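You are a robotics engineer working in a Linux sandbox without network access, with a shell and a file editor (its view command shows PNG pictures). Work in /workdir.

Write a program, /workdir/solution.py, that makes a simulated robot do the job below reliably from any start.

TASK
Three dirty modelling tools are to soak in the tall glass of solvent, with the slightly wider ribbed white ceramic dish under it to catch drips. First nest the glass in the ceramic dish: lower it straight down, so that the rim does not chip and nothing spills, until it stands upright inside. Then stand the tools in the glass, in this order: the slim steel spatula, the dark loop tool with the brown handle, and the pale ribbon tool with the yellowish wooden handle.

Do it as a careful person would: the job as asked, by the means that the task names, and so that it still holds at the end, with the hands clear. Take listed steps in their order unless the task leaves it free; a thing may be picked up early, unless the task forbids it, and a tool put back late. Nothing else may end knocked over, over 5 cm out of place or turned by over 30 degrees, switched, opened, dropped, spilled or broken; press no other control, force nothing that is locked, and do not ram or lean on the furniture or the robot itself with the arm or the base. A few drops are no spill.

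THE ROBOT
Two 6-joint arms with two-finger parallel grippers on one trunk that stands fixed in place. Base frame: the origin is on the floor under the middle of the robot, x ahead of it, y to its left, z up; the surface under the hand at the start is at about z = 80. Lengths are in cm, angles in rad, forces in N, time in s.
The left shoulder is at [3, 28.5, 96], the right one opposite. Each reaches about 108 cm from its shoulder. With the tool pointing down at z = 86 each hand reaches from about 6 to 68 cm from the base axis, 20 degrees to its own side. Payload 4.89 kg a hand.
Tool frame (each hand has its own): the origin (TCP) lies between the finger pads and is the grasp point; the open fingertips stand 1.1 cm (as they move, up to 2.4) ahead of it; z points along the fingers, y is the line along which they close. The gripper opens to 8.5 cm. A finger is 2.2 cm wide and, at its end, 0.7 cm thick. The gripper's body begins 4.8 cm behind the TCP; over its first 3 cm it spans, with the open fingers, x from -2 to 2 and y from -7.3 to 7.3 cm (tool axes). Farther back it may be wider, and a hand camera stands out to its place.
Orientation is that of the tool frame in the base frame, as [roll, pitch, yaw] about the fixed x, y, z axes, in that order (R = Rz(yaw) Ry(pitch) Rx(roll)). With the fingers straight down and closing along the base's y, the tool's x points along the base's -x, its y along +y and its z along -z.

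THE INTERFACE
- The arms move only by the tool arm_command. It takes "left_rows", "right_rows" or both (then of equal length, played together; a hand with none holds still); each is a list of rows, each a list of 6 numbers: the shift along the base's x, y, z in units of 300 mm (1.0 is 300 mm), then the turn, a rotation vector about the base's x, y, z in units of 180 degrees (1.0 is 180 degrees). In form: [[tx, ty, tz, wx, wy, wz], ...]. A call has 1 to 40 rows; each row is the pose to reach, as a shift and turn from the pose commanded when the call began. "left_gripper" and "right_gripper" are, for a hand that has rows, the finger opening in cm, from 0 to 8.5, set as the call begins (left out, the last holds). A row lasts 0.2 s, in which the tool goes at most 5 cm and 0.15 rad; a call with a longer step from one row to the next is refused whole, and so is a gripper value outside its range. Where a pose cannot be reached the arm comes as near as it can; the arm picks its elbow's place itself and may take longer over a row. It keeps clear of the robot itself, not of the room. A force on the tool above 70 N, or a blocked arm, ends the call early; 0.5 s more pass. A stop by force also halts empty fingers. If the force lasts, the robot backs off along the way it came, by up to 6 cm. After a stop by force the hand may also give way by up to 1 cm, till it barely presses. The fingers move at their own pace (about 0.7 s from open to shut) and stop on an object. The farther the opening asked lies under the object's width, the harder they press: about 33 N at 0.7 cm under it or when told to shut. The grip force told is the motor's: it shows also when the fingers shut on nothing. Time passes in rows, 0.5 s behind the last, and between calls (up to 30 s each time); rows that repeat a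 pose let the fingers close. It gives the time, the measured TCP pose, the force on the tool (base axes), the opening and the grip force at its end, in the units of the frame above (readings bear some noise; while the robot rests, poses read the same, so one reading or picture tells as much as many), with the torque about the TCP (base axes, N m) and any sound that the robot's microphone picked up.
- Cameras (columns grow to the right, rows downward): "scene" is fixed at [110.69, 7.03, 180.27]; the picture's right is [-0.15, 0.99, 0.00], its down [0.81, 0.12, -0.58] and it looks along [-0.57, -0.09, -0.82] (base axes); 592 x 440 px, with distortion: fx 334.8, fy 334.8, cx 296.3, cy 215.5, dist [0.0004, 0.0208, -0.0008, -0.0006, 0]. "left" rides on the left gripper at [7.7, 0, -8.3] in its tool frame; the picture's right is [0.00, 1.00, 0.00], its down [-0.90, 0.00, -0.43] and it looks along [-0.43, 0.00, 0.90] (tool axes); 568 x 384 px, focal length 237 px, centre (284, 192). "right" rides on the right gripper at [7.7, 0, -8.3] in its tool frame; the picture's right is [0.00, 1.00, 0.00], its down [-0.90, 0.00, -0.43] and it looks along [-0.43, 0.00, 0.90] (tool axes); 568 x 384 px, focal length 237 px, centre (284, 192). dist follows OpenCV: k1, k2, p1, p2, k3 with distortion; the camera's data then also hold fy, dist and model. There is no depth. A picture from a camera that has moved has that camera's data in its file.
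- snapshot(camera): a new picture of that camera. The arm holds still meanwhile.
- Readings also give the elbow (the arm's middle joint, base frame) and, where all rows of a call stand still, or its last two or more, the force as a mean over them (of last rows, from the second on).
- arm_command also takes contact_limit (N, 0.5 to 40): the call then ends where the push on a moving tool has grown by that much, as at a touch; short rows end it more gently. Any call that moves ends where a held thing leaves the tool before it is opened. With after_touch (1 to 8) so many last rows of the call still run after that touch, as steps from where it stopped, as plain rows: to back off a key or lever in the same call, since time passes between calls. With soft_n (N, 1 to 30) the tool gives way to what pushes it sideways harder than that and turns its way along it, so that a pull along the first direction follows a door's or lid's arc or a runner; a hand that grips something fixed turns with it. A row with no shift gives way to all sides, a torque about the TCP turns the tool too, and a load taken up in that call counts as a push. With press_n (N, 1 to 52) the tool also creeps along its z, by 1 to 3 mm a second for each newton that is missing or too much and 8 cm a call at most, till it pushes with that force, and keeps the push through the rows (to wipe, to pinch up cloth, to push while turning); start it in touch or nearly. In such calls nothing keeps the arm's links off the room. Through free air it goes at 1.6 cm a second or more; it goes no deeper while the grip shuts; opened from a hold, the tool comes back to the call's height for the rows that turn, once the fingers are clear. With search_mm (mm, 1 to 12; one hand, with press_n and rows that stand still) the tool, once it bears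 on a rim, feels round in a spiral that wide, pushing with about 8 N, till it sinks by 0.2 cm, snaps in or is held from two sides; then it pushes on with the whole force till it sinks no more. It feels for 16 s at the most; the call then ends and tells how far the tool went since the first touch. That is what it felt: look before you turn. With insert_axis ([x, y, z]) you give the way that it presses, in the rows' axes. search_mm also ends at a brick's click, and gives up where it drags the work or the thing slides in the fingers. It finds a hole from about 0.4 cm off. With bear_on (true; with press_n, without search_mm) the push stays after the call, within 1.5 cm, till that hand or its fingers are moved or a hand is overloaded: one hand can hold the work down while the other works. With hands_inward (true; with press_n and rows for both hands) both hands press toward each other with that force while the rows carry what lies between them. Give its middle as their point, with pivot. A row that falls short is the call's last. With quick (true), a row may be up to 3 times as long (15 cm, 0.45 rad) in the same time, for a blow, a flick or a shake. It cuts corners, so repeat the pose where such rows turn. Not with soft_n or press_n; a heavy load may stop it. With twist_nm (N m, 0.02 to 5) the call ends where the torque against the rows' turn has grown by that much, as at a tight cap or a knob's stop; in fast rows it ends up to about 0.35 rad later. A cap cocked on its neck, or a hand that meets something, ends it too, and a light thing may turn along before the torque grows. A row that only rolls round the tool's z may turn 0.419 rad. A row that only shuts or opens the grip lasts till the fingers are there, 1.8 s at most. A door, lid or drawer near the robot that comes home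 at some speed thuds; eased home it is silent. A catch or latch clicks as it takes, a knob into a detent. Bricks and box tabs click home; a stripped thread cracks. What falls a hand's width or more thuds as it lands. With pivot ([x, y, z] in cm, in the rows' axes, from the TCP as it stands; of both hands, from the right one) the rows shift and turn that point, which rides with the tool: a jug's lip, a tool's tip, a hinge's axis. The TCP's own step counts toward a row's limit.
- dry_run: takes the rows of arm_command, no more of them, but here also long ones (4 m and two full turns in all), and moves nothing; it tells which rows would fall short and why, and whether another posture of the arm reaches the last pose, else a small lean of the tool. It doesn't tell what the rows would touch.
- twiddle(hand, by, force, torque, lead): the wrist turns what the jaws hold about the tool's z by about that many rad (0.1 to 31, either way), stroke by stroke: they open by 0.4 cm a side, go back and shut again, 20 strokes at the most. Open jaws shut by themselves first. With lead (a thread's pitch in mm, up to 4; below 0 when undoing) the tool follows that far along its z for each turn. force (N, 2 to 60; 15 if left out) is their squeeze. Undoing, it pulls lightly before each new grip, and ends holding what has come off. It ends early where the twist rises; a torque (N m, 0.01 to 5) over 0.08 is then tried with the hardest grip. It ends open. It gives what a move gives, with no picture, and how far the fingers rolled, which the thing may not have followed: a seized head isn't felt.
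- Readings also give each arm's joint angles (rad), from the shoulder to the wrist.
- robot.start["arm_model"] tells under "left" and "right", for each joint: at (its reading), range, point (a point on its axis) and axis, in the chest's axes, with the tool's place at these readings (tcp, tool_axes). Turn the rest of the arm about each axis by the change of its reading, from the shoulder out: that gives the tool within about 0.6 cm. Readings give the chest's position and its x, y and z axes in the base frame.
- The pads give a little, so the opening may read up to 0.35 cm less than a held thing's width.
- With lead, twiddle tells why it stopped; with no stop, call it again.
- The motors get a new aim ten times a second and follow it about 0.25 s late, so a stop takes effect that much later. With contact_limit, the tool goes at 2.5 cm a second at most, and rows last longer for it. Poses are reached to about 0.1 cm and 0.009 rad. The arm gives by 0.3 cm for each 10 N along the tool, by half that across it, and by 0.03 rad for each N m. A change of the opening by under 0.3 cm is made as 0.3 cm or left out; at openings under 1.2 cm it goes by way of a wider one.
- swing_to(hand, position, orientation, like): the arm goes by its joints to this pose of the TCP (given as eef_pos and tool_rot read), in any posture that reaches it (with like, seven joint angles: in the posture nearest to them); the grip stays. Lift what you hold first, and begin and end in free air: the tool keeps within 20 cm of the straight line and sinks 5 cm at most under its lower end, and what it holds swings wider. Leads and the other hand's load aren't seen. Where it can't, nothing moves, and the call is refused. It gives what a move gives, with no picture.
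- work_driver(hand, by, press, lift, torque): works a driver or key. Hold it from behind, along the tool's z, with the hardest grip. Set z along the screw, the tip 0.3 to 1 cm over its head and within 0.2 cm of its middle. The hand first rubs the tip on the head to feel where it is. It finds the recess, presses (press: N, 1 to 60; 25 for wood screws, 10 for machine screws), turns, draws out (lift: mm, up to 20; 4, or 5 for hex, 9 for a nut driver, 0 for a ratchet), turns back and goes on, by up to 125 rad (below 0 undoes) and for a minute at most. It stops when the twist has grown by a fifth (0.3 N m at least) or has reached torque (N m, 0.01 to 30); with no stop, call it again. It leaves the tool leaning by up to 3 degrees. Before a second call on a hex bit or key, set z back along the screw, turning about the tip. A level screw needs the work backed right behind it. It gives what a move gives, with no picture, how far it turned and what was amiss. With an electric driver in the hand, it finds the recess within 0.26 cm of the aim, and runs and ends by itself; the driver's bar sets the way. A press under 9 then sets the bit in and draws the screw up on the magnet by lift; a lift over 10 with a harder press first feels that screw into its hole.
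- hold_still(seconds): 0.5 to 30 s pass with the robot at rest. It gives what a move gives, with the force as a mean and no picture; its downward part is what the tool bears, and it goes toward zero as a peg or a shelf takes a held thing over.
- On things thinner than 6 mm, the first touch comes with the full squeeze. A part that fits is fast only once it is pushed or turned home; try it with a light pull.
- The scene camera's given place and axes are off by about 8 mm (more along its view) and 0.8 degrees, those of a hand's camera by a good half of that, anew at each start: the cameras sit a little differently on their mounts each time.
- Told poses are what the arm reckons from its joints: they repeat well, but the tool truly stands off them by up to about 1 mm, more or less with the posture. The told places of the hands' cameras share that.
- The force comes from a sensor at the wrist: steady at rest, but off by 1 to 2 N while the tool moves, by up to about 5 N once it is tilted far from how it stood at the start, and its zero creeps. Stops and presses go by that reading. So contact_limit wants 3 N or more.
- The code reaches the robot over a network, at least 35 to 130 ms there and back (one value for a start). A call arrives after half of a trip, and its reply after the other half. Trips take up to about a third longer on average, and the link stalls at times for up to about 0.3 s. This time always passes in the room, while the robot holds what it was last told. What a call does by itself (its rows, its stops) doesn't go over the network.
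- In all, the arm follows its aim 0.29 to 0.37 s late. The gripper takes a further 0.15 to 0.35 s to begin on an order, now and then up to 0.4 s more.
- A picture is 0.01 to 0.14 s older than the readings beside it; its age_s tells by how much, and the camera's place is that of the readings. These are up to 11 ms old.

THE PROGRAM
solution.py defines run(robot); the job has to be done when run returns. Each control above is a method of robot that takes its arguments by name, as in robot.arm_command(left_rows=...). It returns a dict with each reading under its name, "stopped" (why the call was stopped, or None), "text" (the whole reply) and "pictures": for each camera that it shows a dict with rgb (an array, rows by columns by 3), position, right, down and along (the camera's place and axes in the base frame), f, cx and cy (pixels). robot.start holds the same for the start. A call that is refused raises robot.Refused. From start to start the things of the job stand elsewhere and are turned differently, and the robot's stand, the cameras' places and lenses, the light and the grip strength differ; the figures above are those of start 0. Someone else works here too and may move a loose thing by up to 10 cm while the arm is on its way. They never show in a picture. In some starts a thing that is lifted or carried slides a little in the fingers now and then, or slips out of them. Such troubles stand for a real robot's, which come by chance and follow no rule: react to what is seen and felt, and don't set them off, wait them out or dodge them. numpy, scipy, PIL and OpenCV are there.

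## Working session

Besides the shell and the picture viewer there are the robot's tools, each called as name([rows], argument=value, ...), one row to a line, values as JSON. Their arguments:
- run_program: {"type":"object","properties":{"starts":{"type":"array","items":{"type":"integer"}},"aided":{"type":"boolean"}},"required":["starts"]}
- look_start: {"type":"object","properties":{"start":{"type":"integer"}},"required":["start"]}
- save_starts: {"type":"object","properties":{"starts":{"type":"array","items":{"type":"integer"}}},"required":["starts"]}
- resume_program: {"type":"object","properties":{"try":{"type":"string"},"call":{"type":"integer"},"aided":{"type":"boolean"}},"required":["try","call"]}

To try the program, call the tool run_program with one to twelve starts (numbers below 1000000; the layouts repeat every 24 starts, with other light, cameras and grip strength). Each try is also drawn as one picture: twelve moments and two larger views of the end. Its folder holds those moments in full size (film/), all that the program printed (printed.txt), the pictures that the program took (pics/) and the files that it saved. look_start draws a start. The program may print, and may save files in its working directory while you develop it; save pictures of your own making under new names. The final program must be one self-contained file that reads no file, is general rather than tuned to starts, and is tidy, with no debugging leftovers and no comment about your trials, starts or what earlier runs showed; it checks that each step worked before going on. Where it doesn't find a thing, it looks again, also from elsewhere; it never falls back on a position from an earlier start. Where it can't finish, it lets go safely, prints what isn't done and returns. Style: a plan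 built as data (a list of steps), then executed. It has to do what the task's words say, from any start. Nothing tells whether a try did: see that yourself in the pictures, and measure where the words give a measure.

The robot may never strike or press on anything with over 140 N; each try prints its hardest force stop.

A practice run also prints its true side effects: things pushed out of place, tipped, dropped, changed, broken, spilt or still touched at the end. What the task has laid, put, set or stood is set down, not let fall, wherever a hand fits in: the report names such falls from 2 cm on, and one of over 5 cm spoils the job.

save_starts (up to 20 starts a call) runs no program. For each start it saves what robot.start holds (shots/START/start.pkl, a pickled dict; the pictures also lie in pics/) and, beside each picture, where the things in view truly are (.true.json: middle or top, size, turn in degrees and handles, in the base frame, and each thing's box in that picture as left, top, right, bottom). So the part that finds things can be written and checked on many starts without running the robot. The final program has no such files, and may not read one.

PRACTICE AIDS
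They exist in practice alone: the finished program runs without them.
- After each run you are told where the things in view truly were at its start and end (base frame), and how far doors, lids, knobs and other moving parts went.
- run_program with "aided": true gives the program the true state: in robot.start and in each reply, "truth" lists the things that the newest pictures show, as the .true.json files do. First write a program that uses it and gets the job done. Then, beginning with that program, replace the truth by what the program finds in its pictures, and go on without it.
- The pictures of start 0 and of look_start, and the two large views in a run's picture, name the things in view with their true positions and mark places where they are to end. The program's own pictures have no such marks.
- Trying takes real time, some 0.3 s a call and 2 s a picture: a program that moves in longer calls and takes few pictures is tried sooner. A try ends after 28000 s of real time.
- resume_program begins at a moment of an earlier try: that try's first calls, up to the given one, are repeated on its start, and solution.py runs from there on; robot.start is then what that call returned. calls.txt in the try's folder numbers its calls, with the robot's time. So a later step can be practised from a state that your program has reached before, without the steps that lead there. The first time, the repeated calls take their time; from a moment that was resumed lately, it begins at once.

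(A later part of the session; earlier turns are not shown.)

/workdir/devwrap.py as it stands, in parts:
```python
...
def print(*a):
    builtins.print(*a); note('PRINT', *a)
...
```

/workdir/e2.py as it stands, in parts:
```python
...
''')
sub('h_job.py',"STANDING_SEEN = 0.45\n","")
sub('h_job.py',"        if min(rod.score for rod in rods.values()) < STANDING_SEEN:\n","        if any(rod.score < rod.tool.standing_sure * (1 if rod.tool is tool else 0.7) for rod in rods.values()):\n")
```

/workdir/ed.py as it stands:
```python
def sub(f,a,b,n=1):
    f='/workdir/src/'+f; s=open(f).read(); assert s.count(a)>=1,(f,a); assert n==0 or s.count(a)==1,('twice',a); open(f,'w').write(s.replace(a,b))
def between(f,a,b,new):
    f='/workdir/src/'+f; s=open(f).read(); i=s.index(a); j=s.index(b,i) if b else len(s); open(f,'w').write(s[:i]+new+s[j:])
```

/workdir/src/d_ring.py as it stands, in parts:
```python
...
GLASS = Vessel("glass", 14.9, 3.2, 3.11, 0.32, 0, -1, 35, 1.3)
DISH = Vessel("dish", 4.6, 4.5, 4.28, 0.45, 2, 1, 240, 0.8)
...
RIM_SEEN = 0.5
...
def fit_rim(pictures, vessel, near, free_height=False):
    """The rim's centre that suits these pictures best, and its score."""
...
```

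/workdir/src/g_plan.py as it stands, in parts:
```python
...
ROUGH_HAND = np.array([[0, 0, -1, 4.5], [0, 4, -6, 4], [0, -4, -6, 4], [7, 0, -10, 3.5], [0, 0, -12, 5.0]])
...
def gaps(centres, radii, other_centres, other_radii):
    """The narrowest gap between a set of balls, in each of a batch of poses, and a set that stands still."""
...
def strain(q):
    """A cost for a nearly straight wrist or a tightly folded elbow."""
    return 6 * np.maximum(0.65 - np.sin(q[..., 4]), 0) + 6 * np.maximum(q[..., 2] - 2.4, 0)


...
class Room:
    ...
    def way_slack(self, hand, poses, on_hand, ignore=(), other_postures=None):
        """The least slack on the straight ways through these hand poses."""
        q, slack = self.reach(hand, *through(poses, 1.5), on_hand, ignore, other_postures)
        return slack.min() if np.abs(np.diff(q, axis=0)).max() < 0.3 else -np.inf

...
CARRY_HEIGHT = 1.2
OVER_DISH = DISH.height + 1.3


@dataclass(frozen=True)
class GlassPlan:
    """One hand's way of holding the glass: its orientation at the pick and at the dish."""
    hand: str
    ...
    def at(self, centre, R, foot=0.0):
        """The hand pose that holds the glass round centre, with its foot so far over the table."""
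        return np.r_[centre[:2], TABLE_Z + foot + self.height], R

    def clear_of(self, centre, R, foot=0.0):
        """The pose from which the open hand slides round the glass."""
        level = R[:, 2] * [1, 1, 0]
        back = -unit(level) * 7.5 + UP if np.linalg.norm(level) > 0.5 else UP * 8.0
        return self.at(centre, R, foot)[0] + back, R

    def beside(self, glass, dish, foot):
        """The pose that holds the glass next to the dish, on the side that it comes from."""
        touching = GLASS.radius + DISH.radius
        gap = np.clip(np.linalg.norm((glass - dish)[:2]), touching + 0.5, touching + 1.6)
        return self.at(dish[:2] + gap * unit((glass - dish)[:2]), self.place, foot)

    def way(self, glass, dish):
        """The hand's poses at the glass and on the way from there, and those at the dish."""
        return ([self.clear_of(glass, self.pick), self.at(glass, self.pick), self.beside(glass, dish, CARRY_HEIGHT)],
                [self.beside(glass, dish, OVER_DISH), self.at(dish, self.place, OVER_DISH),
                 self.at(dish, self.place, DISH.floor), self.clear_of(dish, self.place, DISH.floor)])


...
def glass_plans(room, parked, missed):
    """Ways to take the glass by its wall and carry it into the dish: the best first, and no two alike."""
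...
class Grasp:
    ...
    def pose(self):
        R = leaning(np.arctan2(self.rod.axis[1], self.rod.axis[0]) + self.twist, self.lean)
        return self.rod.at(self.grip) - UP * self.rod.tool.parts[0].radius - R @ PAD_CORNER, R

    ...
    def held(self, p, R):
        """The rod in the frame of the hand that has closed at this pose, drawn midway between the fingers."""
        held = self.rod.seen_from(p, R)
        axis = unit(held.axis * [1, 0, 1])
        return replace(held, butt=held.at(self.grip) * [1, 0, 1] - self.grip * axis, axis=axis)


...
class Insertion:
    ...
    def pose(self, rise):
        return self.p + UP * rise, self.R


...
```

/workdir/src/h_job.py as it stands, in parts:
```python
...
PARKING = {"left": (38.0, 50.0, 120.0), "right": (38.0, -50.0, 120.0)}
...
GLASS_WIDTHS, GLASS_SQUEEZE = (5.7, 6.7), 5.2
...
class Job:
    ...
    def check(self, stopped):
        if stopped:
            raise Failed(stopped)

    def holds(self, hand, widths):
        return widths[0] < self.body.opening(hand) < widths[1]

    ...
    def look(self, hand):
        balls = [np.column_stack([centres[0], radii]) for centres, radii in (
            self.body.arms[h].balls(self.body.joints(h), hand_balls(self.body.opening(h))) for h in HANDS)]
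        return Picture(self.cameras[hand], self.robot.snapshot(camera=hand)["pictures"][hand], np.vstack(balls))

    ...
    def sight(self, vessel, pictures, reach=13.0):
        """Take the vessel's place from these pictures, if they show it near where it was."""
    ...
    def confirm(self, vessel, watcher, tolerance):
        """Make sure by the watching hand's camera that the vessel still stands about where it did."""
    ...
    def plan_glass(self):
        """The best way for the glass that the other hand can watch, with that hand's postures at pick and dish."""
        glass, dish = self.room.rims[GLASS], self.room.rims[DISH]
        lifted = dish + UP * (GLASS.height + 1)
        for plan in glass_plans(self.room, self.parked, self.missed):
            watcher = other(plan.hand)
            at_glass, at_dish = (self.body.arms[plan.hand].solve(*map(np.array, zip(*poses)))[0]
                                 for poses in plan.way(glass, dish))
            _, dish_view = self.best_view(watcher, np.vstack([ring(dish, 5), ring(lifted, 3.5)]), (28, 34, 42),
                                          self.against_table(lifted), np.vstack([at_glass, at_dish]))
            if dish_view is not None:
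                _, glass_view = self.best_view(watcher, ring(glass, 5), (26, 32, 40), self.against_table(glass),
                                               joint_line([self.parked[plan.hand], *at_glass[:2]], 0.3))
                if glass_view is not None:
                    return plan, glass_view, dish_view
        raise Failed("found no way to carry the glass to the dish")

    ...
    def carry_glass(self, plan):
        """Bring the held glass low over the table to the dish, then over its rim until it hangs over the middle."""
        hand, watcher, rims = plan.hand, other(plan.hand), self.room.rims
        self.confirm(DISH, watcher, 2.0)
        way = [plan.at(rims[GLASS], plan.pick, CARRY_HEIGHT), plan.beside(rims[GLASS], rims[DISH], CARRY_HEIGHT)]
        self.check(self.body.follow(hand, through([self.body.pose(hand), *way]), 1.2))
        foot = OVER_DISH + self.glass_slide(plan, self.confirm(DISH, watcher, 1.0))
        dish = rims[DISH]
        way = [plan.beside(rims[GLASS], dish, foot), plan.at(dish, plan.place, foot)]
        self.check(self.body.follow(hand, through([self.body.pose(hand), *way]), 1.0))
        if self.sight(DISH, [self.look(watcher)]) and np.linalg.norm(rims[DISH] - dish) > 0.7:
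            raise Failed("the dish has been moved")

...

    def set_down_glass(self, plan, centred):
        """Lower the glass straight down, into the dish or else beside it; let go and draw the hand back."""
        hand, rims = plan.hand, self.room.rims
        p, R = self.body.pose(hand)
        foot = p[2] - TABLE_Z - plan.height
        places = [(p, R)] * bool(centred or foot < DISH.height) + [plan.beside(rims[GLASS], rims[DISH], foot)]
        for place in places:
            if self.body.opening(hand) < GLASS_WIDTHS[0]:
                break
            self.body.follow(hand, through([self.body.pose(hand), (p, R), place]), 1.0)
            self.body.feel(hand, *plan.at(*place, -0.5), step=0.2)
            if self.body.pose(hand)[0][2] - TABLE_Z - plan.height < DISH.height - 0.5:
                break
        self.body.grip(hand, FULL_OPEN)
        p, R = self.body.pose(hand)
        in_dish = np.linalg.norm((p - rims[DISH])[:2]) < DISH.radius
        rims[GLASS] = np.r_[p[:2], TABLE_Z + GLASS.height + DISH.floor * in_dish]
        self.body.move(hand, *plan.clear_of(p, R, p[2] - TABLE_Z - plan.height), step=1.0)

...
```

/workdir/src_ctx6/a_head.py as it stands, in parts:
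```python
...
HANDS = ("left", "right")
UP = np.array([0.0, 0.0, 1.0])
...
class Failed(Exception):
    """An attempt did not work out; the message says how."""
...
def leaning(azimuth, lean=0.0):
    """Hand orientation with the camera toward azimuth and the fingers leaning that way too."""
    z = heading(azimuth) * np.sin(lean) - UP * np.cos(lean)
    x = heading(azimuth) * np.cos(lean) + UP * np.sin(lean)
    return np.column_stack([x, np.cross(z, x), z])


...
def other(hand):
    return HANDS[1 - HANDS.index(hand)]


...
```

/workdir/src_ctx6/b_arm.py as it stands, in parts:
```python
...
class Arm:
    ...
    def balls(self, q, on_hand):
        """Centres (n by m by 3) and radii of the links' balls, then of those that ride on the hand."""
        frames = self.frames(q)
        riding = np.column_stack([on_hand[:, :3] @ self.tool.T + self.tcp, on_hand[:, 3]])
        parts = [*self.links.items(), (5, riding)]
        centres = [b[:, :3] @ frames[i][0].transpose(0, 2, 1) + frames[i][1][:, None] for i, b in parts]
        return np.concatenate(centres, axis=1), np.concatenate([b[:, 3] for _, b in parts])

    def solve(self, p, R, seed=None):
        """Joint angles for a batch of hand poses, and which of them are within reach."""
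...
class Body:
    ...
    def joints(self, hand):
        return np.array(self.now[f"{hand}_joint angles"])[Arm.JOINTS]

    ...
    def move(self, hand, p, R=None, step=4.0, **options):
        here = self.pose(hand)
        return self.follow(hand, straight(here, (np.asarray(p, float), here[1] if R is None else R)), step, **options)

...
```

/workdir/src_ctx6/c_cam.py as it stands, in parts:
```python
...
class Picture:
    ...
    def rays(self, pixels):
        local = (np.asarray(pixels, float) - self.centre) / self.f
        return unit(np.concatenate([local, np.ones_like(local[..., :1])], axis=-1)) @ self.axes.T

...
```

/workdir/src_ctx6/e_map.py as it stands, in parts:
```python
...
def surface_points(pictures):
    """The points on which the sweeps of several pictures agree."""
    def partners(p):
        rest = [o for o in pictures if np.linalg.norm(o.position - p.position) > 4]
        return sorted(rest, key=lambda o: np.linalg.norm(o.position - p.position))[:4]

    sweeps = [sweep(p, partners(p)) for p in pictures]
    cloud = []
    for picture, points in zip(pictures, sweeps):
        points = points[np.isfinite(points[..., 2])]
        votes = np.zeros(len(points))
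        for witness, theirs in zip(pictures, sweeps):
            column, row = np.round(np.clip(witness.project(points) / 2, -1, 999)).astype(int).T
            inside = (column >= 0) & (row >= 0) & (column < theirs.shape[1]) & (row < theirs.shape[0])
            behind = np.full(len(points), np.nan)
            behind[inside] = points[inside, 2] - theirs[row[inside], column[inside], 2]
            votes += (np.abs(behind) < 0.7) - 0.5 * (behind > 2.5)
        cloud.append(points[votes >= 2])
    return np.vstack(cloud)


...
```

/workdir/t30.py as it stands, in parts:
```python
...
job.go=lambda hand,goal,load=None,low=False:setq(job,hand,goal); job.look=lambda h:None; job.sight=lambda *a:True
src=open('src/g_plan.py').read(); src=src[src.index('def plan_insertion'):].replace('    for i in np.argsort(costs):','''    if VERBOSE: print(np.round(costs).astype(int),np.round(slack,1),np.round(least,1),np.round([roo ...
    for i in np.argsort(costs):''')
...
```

```bash
cd /workdir && rm -rf src_ctx7 && cp -r src src_ctx7 && cat ed.py && cat > e1.py <<'EOF'
from ed import *
sub('g_plan.py','OVER_DISH = DISH.height + 1.3\n\n\n@dataclass(frozen=True)\nclass GlassPlan:\n    """One hand\'s way of holding the glass: its orientation at the pick and at the dish."""',
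 'OVER_DISH = DISH.height + 2.9\nHIGHEST_HOLD = GLASS.height - 2.2\n\n\n@dataclass\nclass GlassPlan:\n    """One hand\'s way of holding the glass: how far over its foot, and its orientation at the pick and at the dish."""')
sub('g_plan.py','''    def clear_of(self, centre, R, foot=0.0):
        """The pose from which''','''    def rim(self, p):
        """The centre of the glass's rim while the hand holds it at p."""
        return p + UP * (GLASS.height - self.height)

    def clear_of(self, centre, R, foot=0.0):
        """The pose from which''')
sub('h_job.py','''        lifted = dish + UP * (GLASS.height + 1)
        for plan in glass_plans(self.room, self.parked, self.missed):
            watcher = other(plan.hand)
''','''        for plan in glass_plans(self.room, self.parked, self.missed):
            watcher, lifted = other(plan.hand), plan.rim(plan.beside(glass, dish, OVER_DISH)[0])
''')
between('h_job.py','        foot = OVER_DISH + self.glass_slide(','    def set_down_glass(','''        self.raise_glass(plan)
        dish = rims[DISH]
        self.check(self.body.move(hand, *plan.at(dish, plan.place, OVER_DISH), step=1.0))
        if self.sight(DISH, [self.look(watcher)]) and np.linalg.norm(rims[DISH] - dish) > 0.7:
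            raise Failed("the dish has been moved")

    def raise_glass(self, plan):
        """Raise the glass beside the dish until its foot is seen to be well over the rim, even if it slides."""
        rims = self.room.rims
        for _ in range(4):
            self.check(self.body.move(plan.hand, *plan.beside(rims[GLASS], rims[DISH], OVER_DISH), step=1.0))
            slid = self.glass_slide(plan, self.confirm(DISH, other(plan.hand), 1.0))
            plan.height += slid
            if plan.height > HIGHEST_HOLD:
                break
            if slid < 0.5:
                return
        raise Failed("the glass keeps sliding in the fingers")

    def glass_slide(self, plan, pictures):
        """How far the held glass has slid down in the fingers."""
        if not self.holds(plan.hand, GLASS_WIDTHS):
            raise Failed("the glass has slipped out of the hand")
        pictures, rim = [*pictures, self.look(plan.hand)], plan.rim(self.body.pose(plan.hand)[0])
        score, slid = max((fit_rim(pictures, GLASS, rim - UP * slid)[1], slid) for slid in np.arange(-0.35, 5, 0.25))
        if score < 0.7 * RIM_SEEN:
            raise Failed("the glass does not hang upright in the hand")
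        return slid

''')
EOF
python e1.py && sed -n '/def carry_glass/,/def look_into_glass/p' src/h_job.py && (python t26.py 0 > o0.txt 2>&1 & python t26.py 1 > o1.txt 2>&1; wait; cat o0.txt o1.txt)
```

```text
def sub(f,a,b,n=1):
    f='/workdir/src/'+f; s=open(f).read(); assert s.count(a)>=1,(f,a); assert n==0 or s.count(a)==1,('twice',a); open(f,'w').write(s.replace(a,b))
def between(f,a,b,new):
    f='/workdir/src/'+f; s=open(f).read(); i=s.index(a); j=s.index(b,i) if b else len(s); open(f,'w').write(s[:i]+new+s[j:])
    def carry_glass(self, plan):
        """Bring the held glass low over the table to the dish, then over its rim until it hangs over the middle."""
        hand, watcher, rims = plan.hand, other(plan.hand), self.room.rims
        self.confirm(DISH, watcher, 2.0)
        way = [plan.at(rims[GLASS], plan.pick, CARRY_HEIGHT), plan.beside(rims[GLASS], rims[DISH], CARRY_HEIGHT)]
        self.check(self.body.follow(hand, through([self.body.pose(hand), *way]), 1.2))
        self.raise_glass(plan)
        dish = rims[DISH]
        self.check(self.body.move(hand, *plan.at(dish, plan.place, OVER_DISH), step=1.0))
        if self.sight(DISH, [self.look(watcher)]) and np.linalg.norm(rims[DISH] - dish) > 0.7:
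            raise Failed("the dish has been moved")

    def raise_glass(self, plan):
        """Raise the glass beside the dish until its foot is seen to be well over the rim, even if it slides."""
        rims = self.room.rims
        for _ in range(4):
            self.check(self.body.move(plan.hand, *plan.beside(rims[GLASS], rims[DISH], OVER_DISH), step=1.0))
            slid = self.glass_slide(plan, self.confirm(DISH, other(plan.hand), 1.0))
            plan.height += slid
            if plan.height > HIGHEST_HOLD:
                break
            if slid < 0.5:
                return
        raise Failed("the glass keeps sliding in the fingers")

    def glass_slide(self, plan, pictures):
        """How far the held glass has slid down in the fingers."""
        if not self.holds(plan.hand, GLASS_WIDTHS):
            raise Failed("the glass has slipped out of the hand")
        pictures, rim = [*pictures, self.look(plan.hand)], plan.rim(self.body.pose(plan.hand)[0])
        score, slid = max((fit_rim(pictures, GLASS, rim - UP * slid)[1], slid) for slid in np.arange(-0.35, 5, 0.25))
        if score < 0.7 * RIM_SEEN:
            raise Failed("the glass does not hang upright in the hand")
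        return slid

    def set_down_glass(self, plan, centred):
        """Lower the glass straight down, into the dish or else beside it; let go and draw the hand back."""
        hand, rims = plan.hand, self.room.rims
        p, R = self.body.pose(hand)
        foot = p[2] - TABLE_Z - plan.height
        places = [(p, R)] * bool(centred or foot < DISH.height) + [plan.beside(rims[GLASS], rims[DISH], foot)]
        for place in places:
            if self.body.opening(hand) < GLASS_WIDTHS[0]:
                break
            self.body.follow(hand, through([self.body.pose(hand), (p, R), place]), 1.0)
            self.body.feel(hand, *plan.at(*place, -0.5), step=0.2)
            if self.body.pose(hand)[0][2] - TABLE_Z - plan.height < DISH.height - 0.5:
                break
        self.body.grip(hand, FULL_OPEN)
        p, R = self.body.pose(hand)
        in_dish = np.linalg.norm((p - rims[DISH])[:2]) < DISH.radius
        rims[GLASS] = np.r_[p[:2], TABLE_Z + GLASS.height + DISH.floor * in_dish]
        self.body.move(hand, *plan.clear_of(p, R, p[2] - TABLE_Z - plan.height), step=1.0)

    def look_into_glass(self):
{0: 'runs/015_start0', 15: 'runs/016_start4', 10: 'runs/016_start11', 5: 'runs/015_start1'}
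0 [25.8, -6.1] [38.0, 6.3] right 7.0 [135, 135] 2s w1 h w2 park 2s
2 [40.9, -9.6] [28.2, -19.2] right 7.0 [135, 135] 2s w1 h w2 park 2s
4 [24.8, -22.3] [23.2, 5.1] right 7.0 [165, 165] 1s w1 h w2 park 1s
6 [26.5, -5.3] [26.6, 7.0] right 7.0 [165, 165] 2s w1 h w2 park 3s
8 [25.5, -37.0] [26.0, 5.2] right 7.0 [165, 165] 1s w1 h w2 park 3s
10 [41.8, -26.1] [28.7, 16.6] right 7.0 [165, 165] 2s w1 h w2 park 3s
12 [44.9, -7.5] [30.5, 24.2] right 7.0 [119, 165] 1s w1 h w2 park 2s
14 [31.7, -3.1] [27.2, 22.7] left 7.0 [-150, -150] 1s w1 h w2 park 3s
16 [40.4, -26.5] [35.4, 3.2] right 7.0 [135, 135] 1s w1 h w2 park 1s
18 [33.8, -11.7] [44.6, 0.1] right 7.0 [119, 119] 2s w1 h w2 park 2s
20 [38.6, -15.2] [39.5, 10.4] right 7.0 [119, 119] 2s w1 h w2 park 2s
22 [36.8, -40.1] [26.8, 0.1] right 7.0 [150, 150] 2s w1 h w2 park 2s
{0: 'runs/015_start0', 15: 'runs/016_start4', 10: 'runs/016_start11', 5: 'runs/015_start1'}
1 [29.1, -20.2] [27.1, 18.5] right 7.0 [165, 165] 2s w1 h w2 park 2s
3 [27.4, -32.5] [26.4, 11.7] right 7.0 [165, 165] 2s w1 h w2 park 3s
5 [30.9, -30.6] [31.8, 2.5] right 7.0 [150, 150] 2s w1 h w2 park 2s
7 [31.1, -26.0] [33.5, -3.6] right 7.0 [150, 150] 1s w1 h w2 park 1s
9 [40.1, -35.8] [34.6, -1.8] right 7.0 [150, 150] 1s w1 h w2 park 1s
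11 [26.8, -8.7] [44.3, -10.1] right 7.0 [135, 135] 1s w1 h w2 park 2s
13 [36.3, -14.3] [35.4, 10.3] right 7.0 [150, 150] 2s w1 h w2 park 2s
15 [39.0, -7.9] [39.7, 19.6] right 7.0 [135, 135] 2s w1 h w2 park 2s
17 [43.1, -18.3] [24.0, 24.8] left 10.0 [-135, -135] 2s w1 h w2 park 4s
19 [40.2, -33.3] [22.9, -17.1] right 7.0 [150, 150] 1s w1 h w2 park 1s
21 [41.1, -32.9] [30.2, 3.1] right 7.0 [150, 150] 1s w1 h w2 park 2s
23 [28.5, -0.3] [30.5, 29.6] left 7.0 [-150, -150] 1s w1 h w2 park 1s
```

```bash
cd /workdir && cat src/*.py > /tmp/final.py && awk 'length>120 {print FILENAME": "FNR": "length": "$0}' src/*.py; cat > unused.py <<'EOF'
import ast,collections,sys
t=ast.parse(open('/tmp/final.py').read())
loads=collections.Counter()
for n in ast.walk(t):
    if isinstance(n,ast.Name) and isinstance(n.ctx,ast.Load): loads[n.id]+=1
    if isinstance(n,ast.Attribute) and isinstance(n.ctx,ast.Load): loads[n.attr]+=1
for n in ast.walk(t):
    if isinstance(n,(ast.FunctionDef,ast.ClassDef)) and not loads[n.name] and not n.name.startswith('__'): print('unused def',n.name)
    if isinstance(n,ast.Attribute) and isinstance(n.ctx,ast.Store) and not loads[n.attr]: print('unused attr',n.attr)
    if isinstance(n,ast.Name) and isinstance(n.ctx,ast.Store) and not loads[n.id] and n.id!='_': print('unused name',n.id,n.lineno)
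    if isinstance(n,(ast.Import,ast.ImportFrom)):
        for a in n.names:
            if not loads[(a.asname or a.name)]: print('unused import',a.name)
    if isinstance(n,ast.FunctionDef):
        l={m.id for m in ast.walk(n) if isinstance(m,ast.Name) and isinstance(m.ctx,ast.Load)}
        for m in ast.walk(n):
            if isinstance(m,ast.Name) and isinstance(m.ctx,ast.Store) and m.id not in l and m.id!='_': print('unused local',n.name,m.id)
        for a in n.args.args:
            if a.arg not in l and a.arg!='self': print('unused arg',n.name,a.arg)
EOF
python unused.py
```

```text
src/b_arm.py: 114: 121:             step = np.linalg.solve(J.transpose(0, 2, 1) @ J + np.eye(6), J.transpose(0, 2, 1) @ error[..., None])[..., 0]
src/c_cam.py: 65: 123:         hit = rays.astype(np.float32) @ offsets[ahead].T.astype(np.float32) > np.sqrt(gaps[ahead] ** 2 - radii[ahead] ** 2)
src/e_map.py: 101: 124:         return ndimage.binary_dilation(under, cv2.getStructuringElement(cv2.MORPH_ELLIPSE, (7, 7))[..., None]) & (above < 9)
src/g_plan.py: 50: 121:         return self.rims[vessel][2] + max([0, *(rod.butt[2] + 0.3 for rod in self.standing.values() if vessel is GLASS)])
src/g_plan.py: 64: 121:         centres, radii = self.body.arms[hand].balls(self.body.joints(hand) if postures is None else postures, ROUGH_HAND)
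src/g_plan.py: 223: 121:             return np.where(slack > 0, strain(q) - 0.5 * np.minimum(slack, 2), np.inf).reshape(-1, 2).max(axis=1), q[::2]
src/g_plan.py: 236: 121:             if room.way_slack(plan.hand, sum(plan.way(glass, dish), []), on_hand, [GLASS], parked[other(plan.hand)]) > 0:
src/g_plan.py: 426: 123:         p = np.concatenate([rim[:2] + x[..., :2] - (R @ held.at(grip))[..., :2], floor - (R @ held.tip)[..., 2:]], axis=-1)
src/h_job.py: 49: 121:         self.parked = {hand: self.body.arms[hand].solve(np.array(PARKING[hand]), leaning(np.pi))[0][0] for hand in HANDS}
unused local surface_points picture
unused def run
```

```bash
cd /workdir && cat > e2.py <<'EOF'
from ed import *
sub('b_arm.py','''            step = np.linalg.solve(J.transpose(0, 2, 1) @ J + np.eye(6), J.transpose(0, 2, 1) @ error[..., None])[..., 0]
''','''            JT = J.transpose(0, 2, 1)
            step = np.linalg.solve(JT @ J + np.eye(6), JT @ error[..., None])[..., 0]
''')
sub('c_cam.py','''        hit = rays.astype(np.float32) @ offsets[ahead].T.astype(np.float32) > np.sqrt(gaps[ahead] ** 2 - radii[ahead] ** 2)
''','''        hit = np.float32(rays) @ np.float32(offsets[ahead].T) > np.sqrt(gaps[ahead] ** 2 - radii[ahead] ** 2)
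''')
sub('e_map.py','''        return ndimage.binary_dilation(under, cv2.getStructuringElement(cv2.MORPH_ELLIPSE, (7, 7))[..., None]) & (above < 9)
''','''        disc = cv2.getStructuringElement(cv2.MORPH_ELLIPSE, (7, 7))
        return ndimage.binary_dilation(under, disc[..., None]) & (above < 9)
''')
sub('e_map.py','''    for picture, points in zip(pictures, sweeps):
        points = points[np''','''    for points in sweeps:
        points = points[np''')
sub('g_plan.py','''        return self.rims[vessel][2] + max([0, *(rod.butt[2] + 0.3 for rod in self.standing.values() if vessel is GLASS)])
''','''        jutting = [rod.butt[2] + 0.3 for rod in self.standing.values() if vessel is GLASS]
        return self.rims[vessel][2] + max([0, *jutting])
''')
sub('g_plan.py','''        centres, radii = self.body.arms[hand].balls(self.body.joints(hand) if postures is None else postures, ROUGH_HAND)
''','''        postures = self.body.joints(hand) if postures is None else postures
        centres, radii = self.body.arms[hand].balls(postures, ROUGH_HAND)
''')
sub('g_plan.py','''            return np.where(slack > 0, strain(q) - 0.5 * np.minimum(slack, 2), np.inf).reshape(-1, 2).max(axis=1), q[::2]
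''','''            each = np.where(slack > 0, strain(q) - 0.5 * np.minimum(slack, 2), np.inf)
            return each.reshape(-1, 2).max(axis=1), q[::2]
''')
sub('g_plan.py','''            if room.way_slack(plan.hand, sum(plan.way(glass, dish), []), on_hand, [GLASS], parked[other(plan.hand)]) > 0:
''','''            way = sum(plan.way(glass, dish), [])
            if room.way_slack(plan.hand, way, on_hand, [GLASS], parked[other(plan.hand)]) > 0:
''')
sub('g_plan.py','''        p = np.concatenate([rim[:2] + x[..., :2] - (R @ held.at(grip))[..., :2], floor - (R @ held.tip)[..., 2:]], axis=-1)
''','''        p = np.concatenate([rim[:2] + x[..., :2] - (R @ held.at(grip))[..., :2],
                            floor - (R @ held.tip)[..., 2:]], axis=-1)
''')
sub('h_job.py','''        self.parked = {hand: self.body.arms[hand].solve(np.array(PARKING[hand]), leaning(np.pi))[0][0] for hand in HANDS}
''','''        self.parked = {hand: arm.solve(PARKING[hand], leaning(np.pi))[0][0] for hand, arm in self.body.arms.items()}
''')
EOF
python e2.py && awk 'length>120 {print FILENAME": "FNR": "length": "$0}' src/*.py; sh mk.sh; python t26.py 23 | tail -1
```

```text
23 [28.5, -0.3] [30.5, 29.6] left 7.0 [-150, -150] 2s w1 h w2 park 2s
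```

run_program(starts=[28,48,17,23], aided=true)

```text
start 28: the program ran to its end; ended at 835 s after 280 calls; force stops 0; side effects: none; picture: runs/032_start28/film.png
truly, at the start (base frame, cm): tall glass middle [24.8, -22.3, 87.5], turned -38.0 degrees; spirit dish middle [23.2, 5.1, 82.3], turned -6.0 degrees; steel spatula middle [59.5, 1.2, 85.8], turned -95.0 degrees; dark loop tool middle [92.4, 24.8, 86.8], turned -69.0 degrees; pale ribbon tool middle [93.6, 16.0, 86.4], turned -43.0 degrees; clay nugget middle [66.2, -5.5, 86.0]; purple clay shaper middle [64.0, 1.4, 85.8], turned -107.0 degrees; long-nosed pliers middle [64.3, 30.8, 87.1], turned -121.0 degrees
truly, at the end (base frame, cm): tall glass middle [23.1, 5.2, 88.3], turned -38.0 degrees; spirit dish middle [23.2, 5.1, 82.3], turned -6.0 degrees; steel spatula middle [22.5, 6.9, 90.1], turned 96.0 degrees; pale ribbon tool middle [23.5, 4.1, 89.9], turned 65.0 degrees; calipers leg middle [50.0, -42.0, 80.4], turned to 0.0 degrees (shut -10.0, open 70.0); clay pellet middle [49.9, 62.7, 81.2]; clay coil middle [54.2, 60.8, 81.0]; calipers middle [54.1, -44.2, 80.4], turned -84.0 degrees; clay pellet middle [58.7, 58.3, 81.2]
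truly, parts that move: bench cleaner bottle trigger turns from 0 (shut) to 20 (open) degrees: -0 at the start, -0 to -0 on the way, -0 at the end; calipers leg turns from -10 (shut) to 70 (open) degrees: 0 at the start, 0 to 0 on the way, 0 at the end; pliers arm turns from 0 (shut) to 32 (open) degrees: 0 at the start, 0 to 0 on the way, 0 at the end; plywood turntable turns from 0 (shut) to 360 (open) degrees: 0 at the start, 0 to 0 on the way, 0 at the end; middle bench drawer slides from 0 (shut) to 360 (open) mm: 0 at the start, 0 to 0 on the way, 0 at the end; right bench drawer slides from 0 (shut) to 360 (open) mm: 0 at the start, 0 to 0 on the way, 0 at the end
Trying to stand the pale ribbon tool in the glass: the pale ribbon tool has to be laid out for a better grip.
Done: the glass stands in the dish with the tools in it.

start 48: the program ran to its end; ended at 846 s after 283 calls; force stops 0; side effects: none; picture: runs/032_start48/film.png
truly, at the start (base frame, cm): tall glass middle [25.8, -6.1, 87.5], turned 126.0 degrees; spirit dish middle [38.0, 6.3, 82.3], turned -149.0 degrees; steel spatula middle [59.5, -13.8, 85.8], turned -95.0 degrees; dark loop tool middle [92.4, 9.7, 86.8], turned -69.0 degrees; pale ribbon tool middle [93.6, 1.0, 86.4], turned -43.0 degrees; long-nosed pliers middle [64.3, 15.8, 87.1], turned -121.0 degrees; pliers arm middle [67.5, 16.7, 87.1], turned to 0.0 degrees (shut 0.0, open 32.0); purple clay shaper middle [64.0, -13.6, 85.8], turned -107.0 degrees; clay nugget middle [66.2, -20.5, 86.0]; bamboo board middle [73.8, 10.2, 86.0], turned -69.0 degrees
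truly, at the end (base frame, cm): tall glass middle [38.1, 6.3, 88.3], turned 128.0 degrees; spirit dish middle [38.0, 6.3, 82.3], turned -149.0 degrees; steel spatula middle [37.7, 8.0, 90.1], turned 103.0 degrees; dark loop tool middle [37.8, 5.1, 87.5], turned 138.0 degrees; pale ribbon tool middle [37.3, 6.3, 89.8], turned 2.0 degrees; calipers leg middle [50.0, -57.0, 80.4], turned to 0.0 degrees (shut -10.0, open 70.0); calipers middle [54.0, -59.2, 80.4], turned -84.0 degrees
truly, parts that move: pliers arm turns from 0 (shut) to 32 (open) degrees: 0 at the start, 0 to 0 on the way, 0 at the end; bench cleaner bottle trigger turns from 0 (shut) to 20 (open) degrees: -0 at the start, -0 to -0 on the way, -0 at the end; calipers leg turns from -10 (shut) to 70 (open) degrees: 0 at the start, 0 to 0 on the way, 0 at the end; plywood turntable turns from 0 (shut) to 360 (open) degrees: 0 at the start, 0 to 0.1 on the way, 0.1 at the end
Trying to stand the dark loop tool in the glass: stopped in row 1 (left hand): the held thing left the tool; the commanded pose is now the measured one.
Trying to stand the pale ribbon tool in the glass: the pale ribbon tool has to be laid out for a better grip.
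Trying to stand the pale ribbon tool in the glass: stopped in row 7 (left hand): the held thing left the tool; the commanded pose is now the measured one.
Done: the glass stands in the dish with the tools in it.

start 17: the program ran to its end; ended at 924 s after 306 calls; force stops 0; side effects: none; picture: runs/032_start17/film.png
truly, at the start (base frame, cm): tall glass middle [43.1, -18.3, 87.5], turned 65.0 degrees; spirit dish middle [24.0, 24.8, 82.3], turned -113.0 degrees; steel spatula middle [59.5, -13.8, 85.8], turned -95.0 degrees; dark loop tool middle [92.4, 9.7, 86.8], turned -69.0 degrees; pale ribbon tool middle [93.6, 1.0, 86.4], turned -43.0 degrees; clay nugget middle [66.2, -20.5, 86.0]; purple clay shaper middle [64.0, -13.6, 85.8], turned -107.0 degrees; clay twist middle [73.5, -12.8, 87.2]; clay dog model middle [79.6, -4.3, 97.8], turned -67.0 degrees; size list middle [84.7, -22.0, 87.3], its own corners [[68.1, -16.1, 87.4], [74.8, -36.6, 87.3], [101.3, -27.9, 87.1], [94.6, -7.4, 87.3]], 100% lying open; muscle chart middle [84.9, -22.0, 87.4], its own corners [[68.2, -16.1, 87.4], [75.0, -36.6, 87.4], [101.5, -27.9, 87.2], [94.7, -7.3, 87.4]], 100% lying open
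truly, at the end (base frame, cm): tall glass middle [24.0, 24.8, 88.3], turned 34.0 degrees; spirit dish middle [24.0, 24.8, 82.3], turned -113.0 degrees; steel spatula middle [22.7, 26.1, 90.1], turned -41.0 degrees; pale ribbon tool middle [24.1, 24.2, 89.8], turned 87.0 degrees; clay pellet middle [49.9, 47.7, 81.2]; clay pellet middle [50.7, 54.4, 81.1]; clay pellet middle [49.6, 58.2, 81.0]; calipers leg middle [50.0, -57.0, 80.4], turned to 0.0 degrees (shut -10.0, open 70.0); clay coil middle [54.2, 45.8, 81.0]; clay coil middle [54.8, 55.7, 80.9]; aluminium tray middle [54.5, 50.5, 80.6], turned -86.0 degrees; calipers middle [54.0, -59.2, 80.4], turned -84.0 degrees; thick clay roll middle [58.6, 52.0, 81.4]; clay pellet middle [58.7, 43.2, 81.2]
truly, parts that move: bench cleaner bottle trigger turns from 0 (shut) to 20 (open) degrees: -0 at the start, -0 to -0 on the way, -0 at the end; calipers leg turns from -10 (shut) to 70 (open) degrees: 0 at the start, 0 to 0 on the way, 0 at the end; pliers arm turns from 0 (shut) to 32 (open) degrees: 0 at the start, 0 to 0 on the way, 0 at the end; middle bench drawer slides from 0 (shut) to 360 (open) mm: 0 at the start, 0 to 0 on the way, 0 at the end; plywood turntable turns from 0 (shut) to 360 (open) degrees: 0 at the start, -0.3 to 0.1 on the way, -0.3 at the end; left bench drawer slides from 0 (shut) to 360 (open) mm: 0 at the start, 0 to 0 on the way, 0 at the end
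Trying to stand the dark loop tool in the glass: the dark loop tool has to be laid out for a better grip.
Trying to stand the pale ribbon tool in the glass: the pale ribbon tool has to be laid out for a better grip.
Done: the glass stands in the dish with the tools in it.

start 23: the program ran to its end; ended at 712 s after 239 calls; force stops 0; side effects: none; picture: runs/032_start23/film.png
truly, at the start (base frame, cm): tall glass middle [28.5, -0.3, 87.5], turned 162.0 degrees; spirit dish middle [30.5, 29.6, 82.3], turned 91.0 degrees; steel spatula middle [59.5, -3.8, 85.8], turned -95.0 degrees; dark loop tool middle [92.4, 19.8, 86.8], turned -69.0 degrees; pale ribbon tool middle [93.6, 11.0, 86.4], turned -43.0 degrees; purple clay shaper middle [64.0, -3.6, 85.8], turned -107.0 degrees; clay nugget middle [66.2, -10.5, 86.0]; clay twist middle [73.5, -2.8, 87.2]; clay dog model middle [79.6, 5.7, 97.8], turned -67.0 degrees; long-nosed pliers middle [64.3, 25.8, 87.1], turned -121.0 degrees
truly, at the end (base frame, cm): tall glass middle [30.5, 29.6, 88.3], turned 161.0 degrees; spirit dish middle [30.5, 29.6, 82.3], turned 91.0 degrees; steel spatula middle [30.2, 31.0, 90.0], turned 108.0 degrees; pale ribbon tool middle [29.8, 28.8, 89.9], turned 6.0 degrees; clay pellet middle [49.9, 57.7, 81.2]; calipers leg middle [50.0, -47.0, 80.4], turned to 0.0 degrees (shut -10.0, open 70.0); clay coil middle [54.2, 55.8, 81.0]; calipers middle [54.1, -49.2, 80.4], turned -84.0 degrees; clay pellet middle [50.7, 64.4, 81.1]; clay pellet middle [58.7, 53.3, 81.2]; aluminium tray middle [54.5, 60.5, 80.6], turned -86.0 degrees; clay pellet middle [49.6, 68.2, 81.0]
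truly, parts that move: bench cleaner bottle trigger turns from 0 (shut) to 20 (open) degrees: -0 at the start, -0 to -0 on the way, -0 at the end; calipers leg turns from -10 (shut) to 70 (open) degrees: 0 at the start, 0 to 0 on the way, 0 at the end; pliers arm turns from 0 (shut) to 32 (open) degrees: 0 at the start, 0 to 0 on the way, 0 at the end; plywood turntable turns from 0 (shut) to 360 (open) degrees: 0 at the start, -0.1 to 0 on the way, -0.1 at the end; middle bench drawer slides from 0 (shut) to 360 (open) mm: 0 at the start, 0 to 0 on the way, 0 at the end; left bench drawer slides from 0 (shut) to 360 (open) mm: 0 at the start, 0 to 0 on the way, 0 at the end
Done: the glass stands in the dish with the tools in it.
```

```bash
cd /workdir && for s in 28 48 17 23; do echo == $s; grep -E "glass_slide|MOVED tall|MOVED spirit|PRINT|STOP" runs/032_start$s/log.txt | cut -c1-190 | head -14; done
```

```text
== 28
  152  233       MOVED tall glass [23.7, -4.2, 95.1] -38.0 1 [87.5, 102.6]
  152  234     pic 37 call 83 right carry_glass/glass_slide [23.77 -4.21 94.57]
  152  234    glass_slide  -> 0.15 
  155  239       MOVED tall glass [23.1, 5.3, 95.1] -38.0 1 [87.6, 102.7]
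  177  265       MOVED tall glass [23.1, 5.2, 88.3] -38.0 0 [80.8, 95.8]
  627  938 PRINT Trying to stand the pale ribbon tool in the glass: the pale ribbon tool has to be laid out for a better grip.
  834 1247 PRINT Done: the glass stands in the dish with the tools in it.
== 48
  138  217       MOVED tall glass [31.6, -0.2, 94.9] 128.0 0 [87.4, 102.5]
  138  218     pic 37 call 81 right carry_glass/glass_slide [31.65 -0.27 94.52]
  138  218    glass_slide  -> 0.15 
  141  223       MOVED tall glass [38.1, 6.4, 95.0] 128.0 0 [87.5, 102.6]
  162  248       MOVED tall glass [38.1, 6.3, 88.3] 128.0 0 [80.8, 95.8]
  390  536 STOP call 157 left stopped in row 1 (left hand): the held thing left the tool; the commanded pose is now the measured one [43.19 24.34 87.64] 0.0 None
  390  536 PRINT Trying to stand the dark loop tool in the glass: stopped in row 1 (left hand): the held thing left the tool; the commanded pose is now the measured one.
  598  837 STOP call 215 left stopped in row 6 (left hand): the held thing left the tool; the commanded pose is now the measured one [90.76 16.32 94.02] 0.0 None
  603  841 PRINT Trying to stand the pale ribbon tool in the glass: the pale ribbon tool has to be laid out for a better grip.
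  695  984 STOP call 241 left stopped in row 7 (left hand): the held thing left the tool; the commanded pose is now the measured one [85.96 13.42 92.67] 0.0 None
  695  984 PRINT Trying to stand the pale ribbon tool in the glass: stopped in row 7 (left hand): the held thing left the tool; the commanded pose is now the measured one.
  846 1202 PRINT Done: the glass stands in the dish with the tools in it.
== 17
  155  234       MOVED tall glass [27.7, 16.3, 95.2] 34.0 0 [87.6, 102.7]
  155  234     pic 37 call 83 left carry_glass/glass_slide [27.64 16.22 94.6 ]
  155  235    glass_slide  -> -0.10 
  159  240       MOVED tall glass [24.0, 24.7, 95.0] 34.0 0 [87.4, 102.5]
  186  270       MOVED tall glass [24.0, 24.8, 88.3] 34.0 0 [80.8, 95.8]
  426  622 PRINT Trying to stand the dark loop tool in the glass: the dark loop tool has to be laid out for a better grip.
  677 1050 PRINT Trying to stand the pale ribbon tool in the glass: the pale ribbon tool has to be laid out for a better grip.
  924 1403 PRINT Done: the glass stands in the dish with the tools in it.
== 23
  151  237       MOVED tall glass [29.9, 20.2, 95.0] 162.0 0 [87.5, 102.5]
  163  256     pic 39 call 88 left carry_glass/glass_slide [29.9  20.27 94.46]
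  163  256    glass_slide  -> -0.10 
  166  261       MOVED tall glass [30.5, 29.6, 94.9] 162.0 0 [87.4, 102.4]
  191  289       MOVED tall glass [30.5, 29.6, 88.3] 161.0 0 [80.8, 95.8]
  712 1042 PRINT Done: the glass stands in the dish with the tools in it.
```

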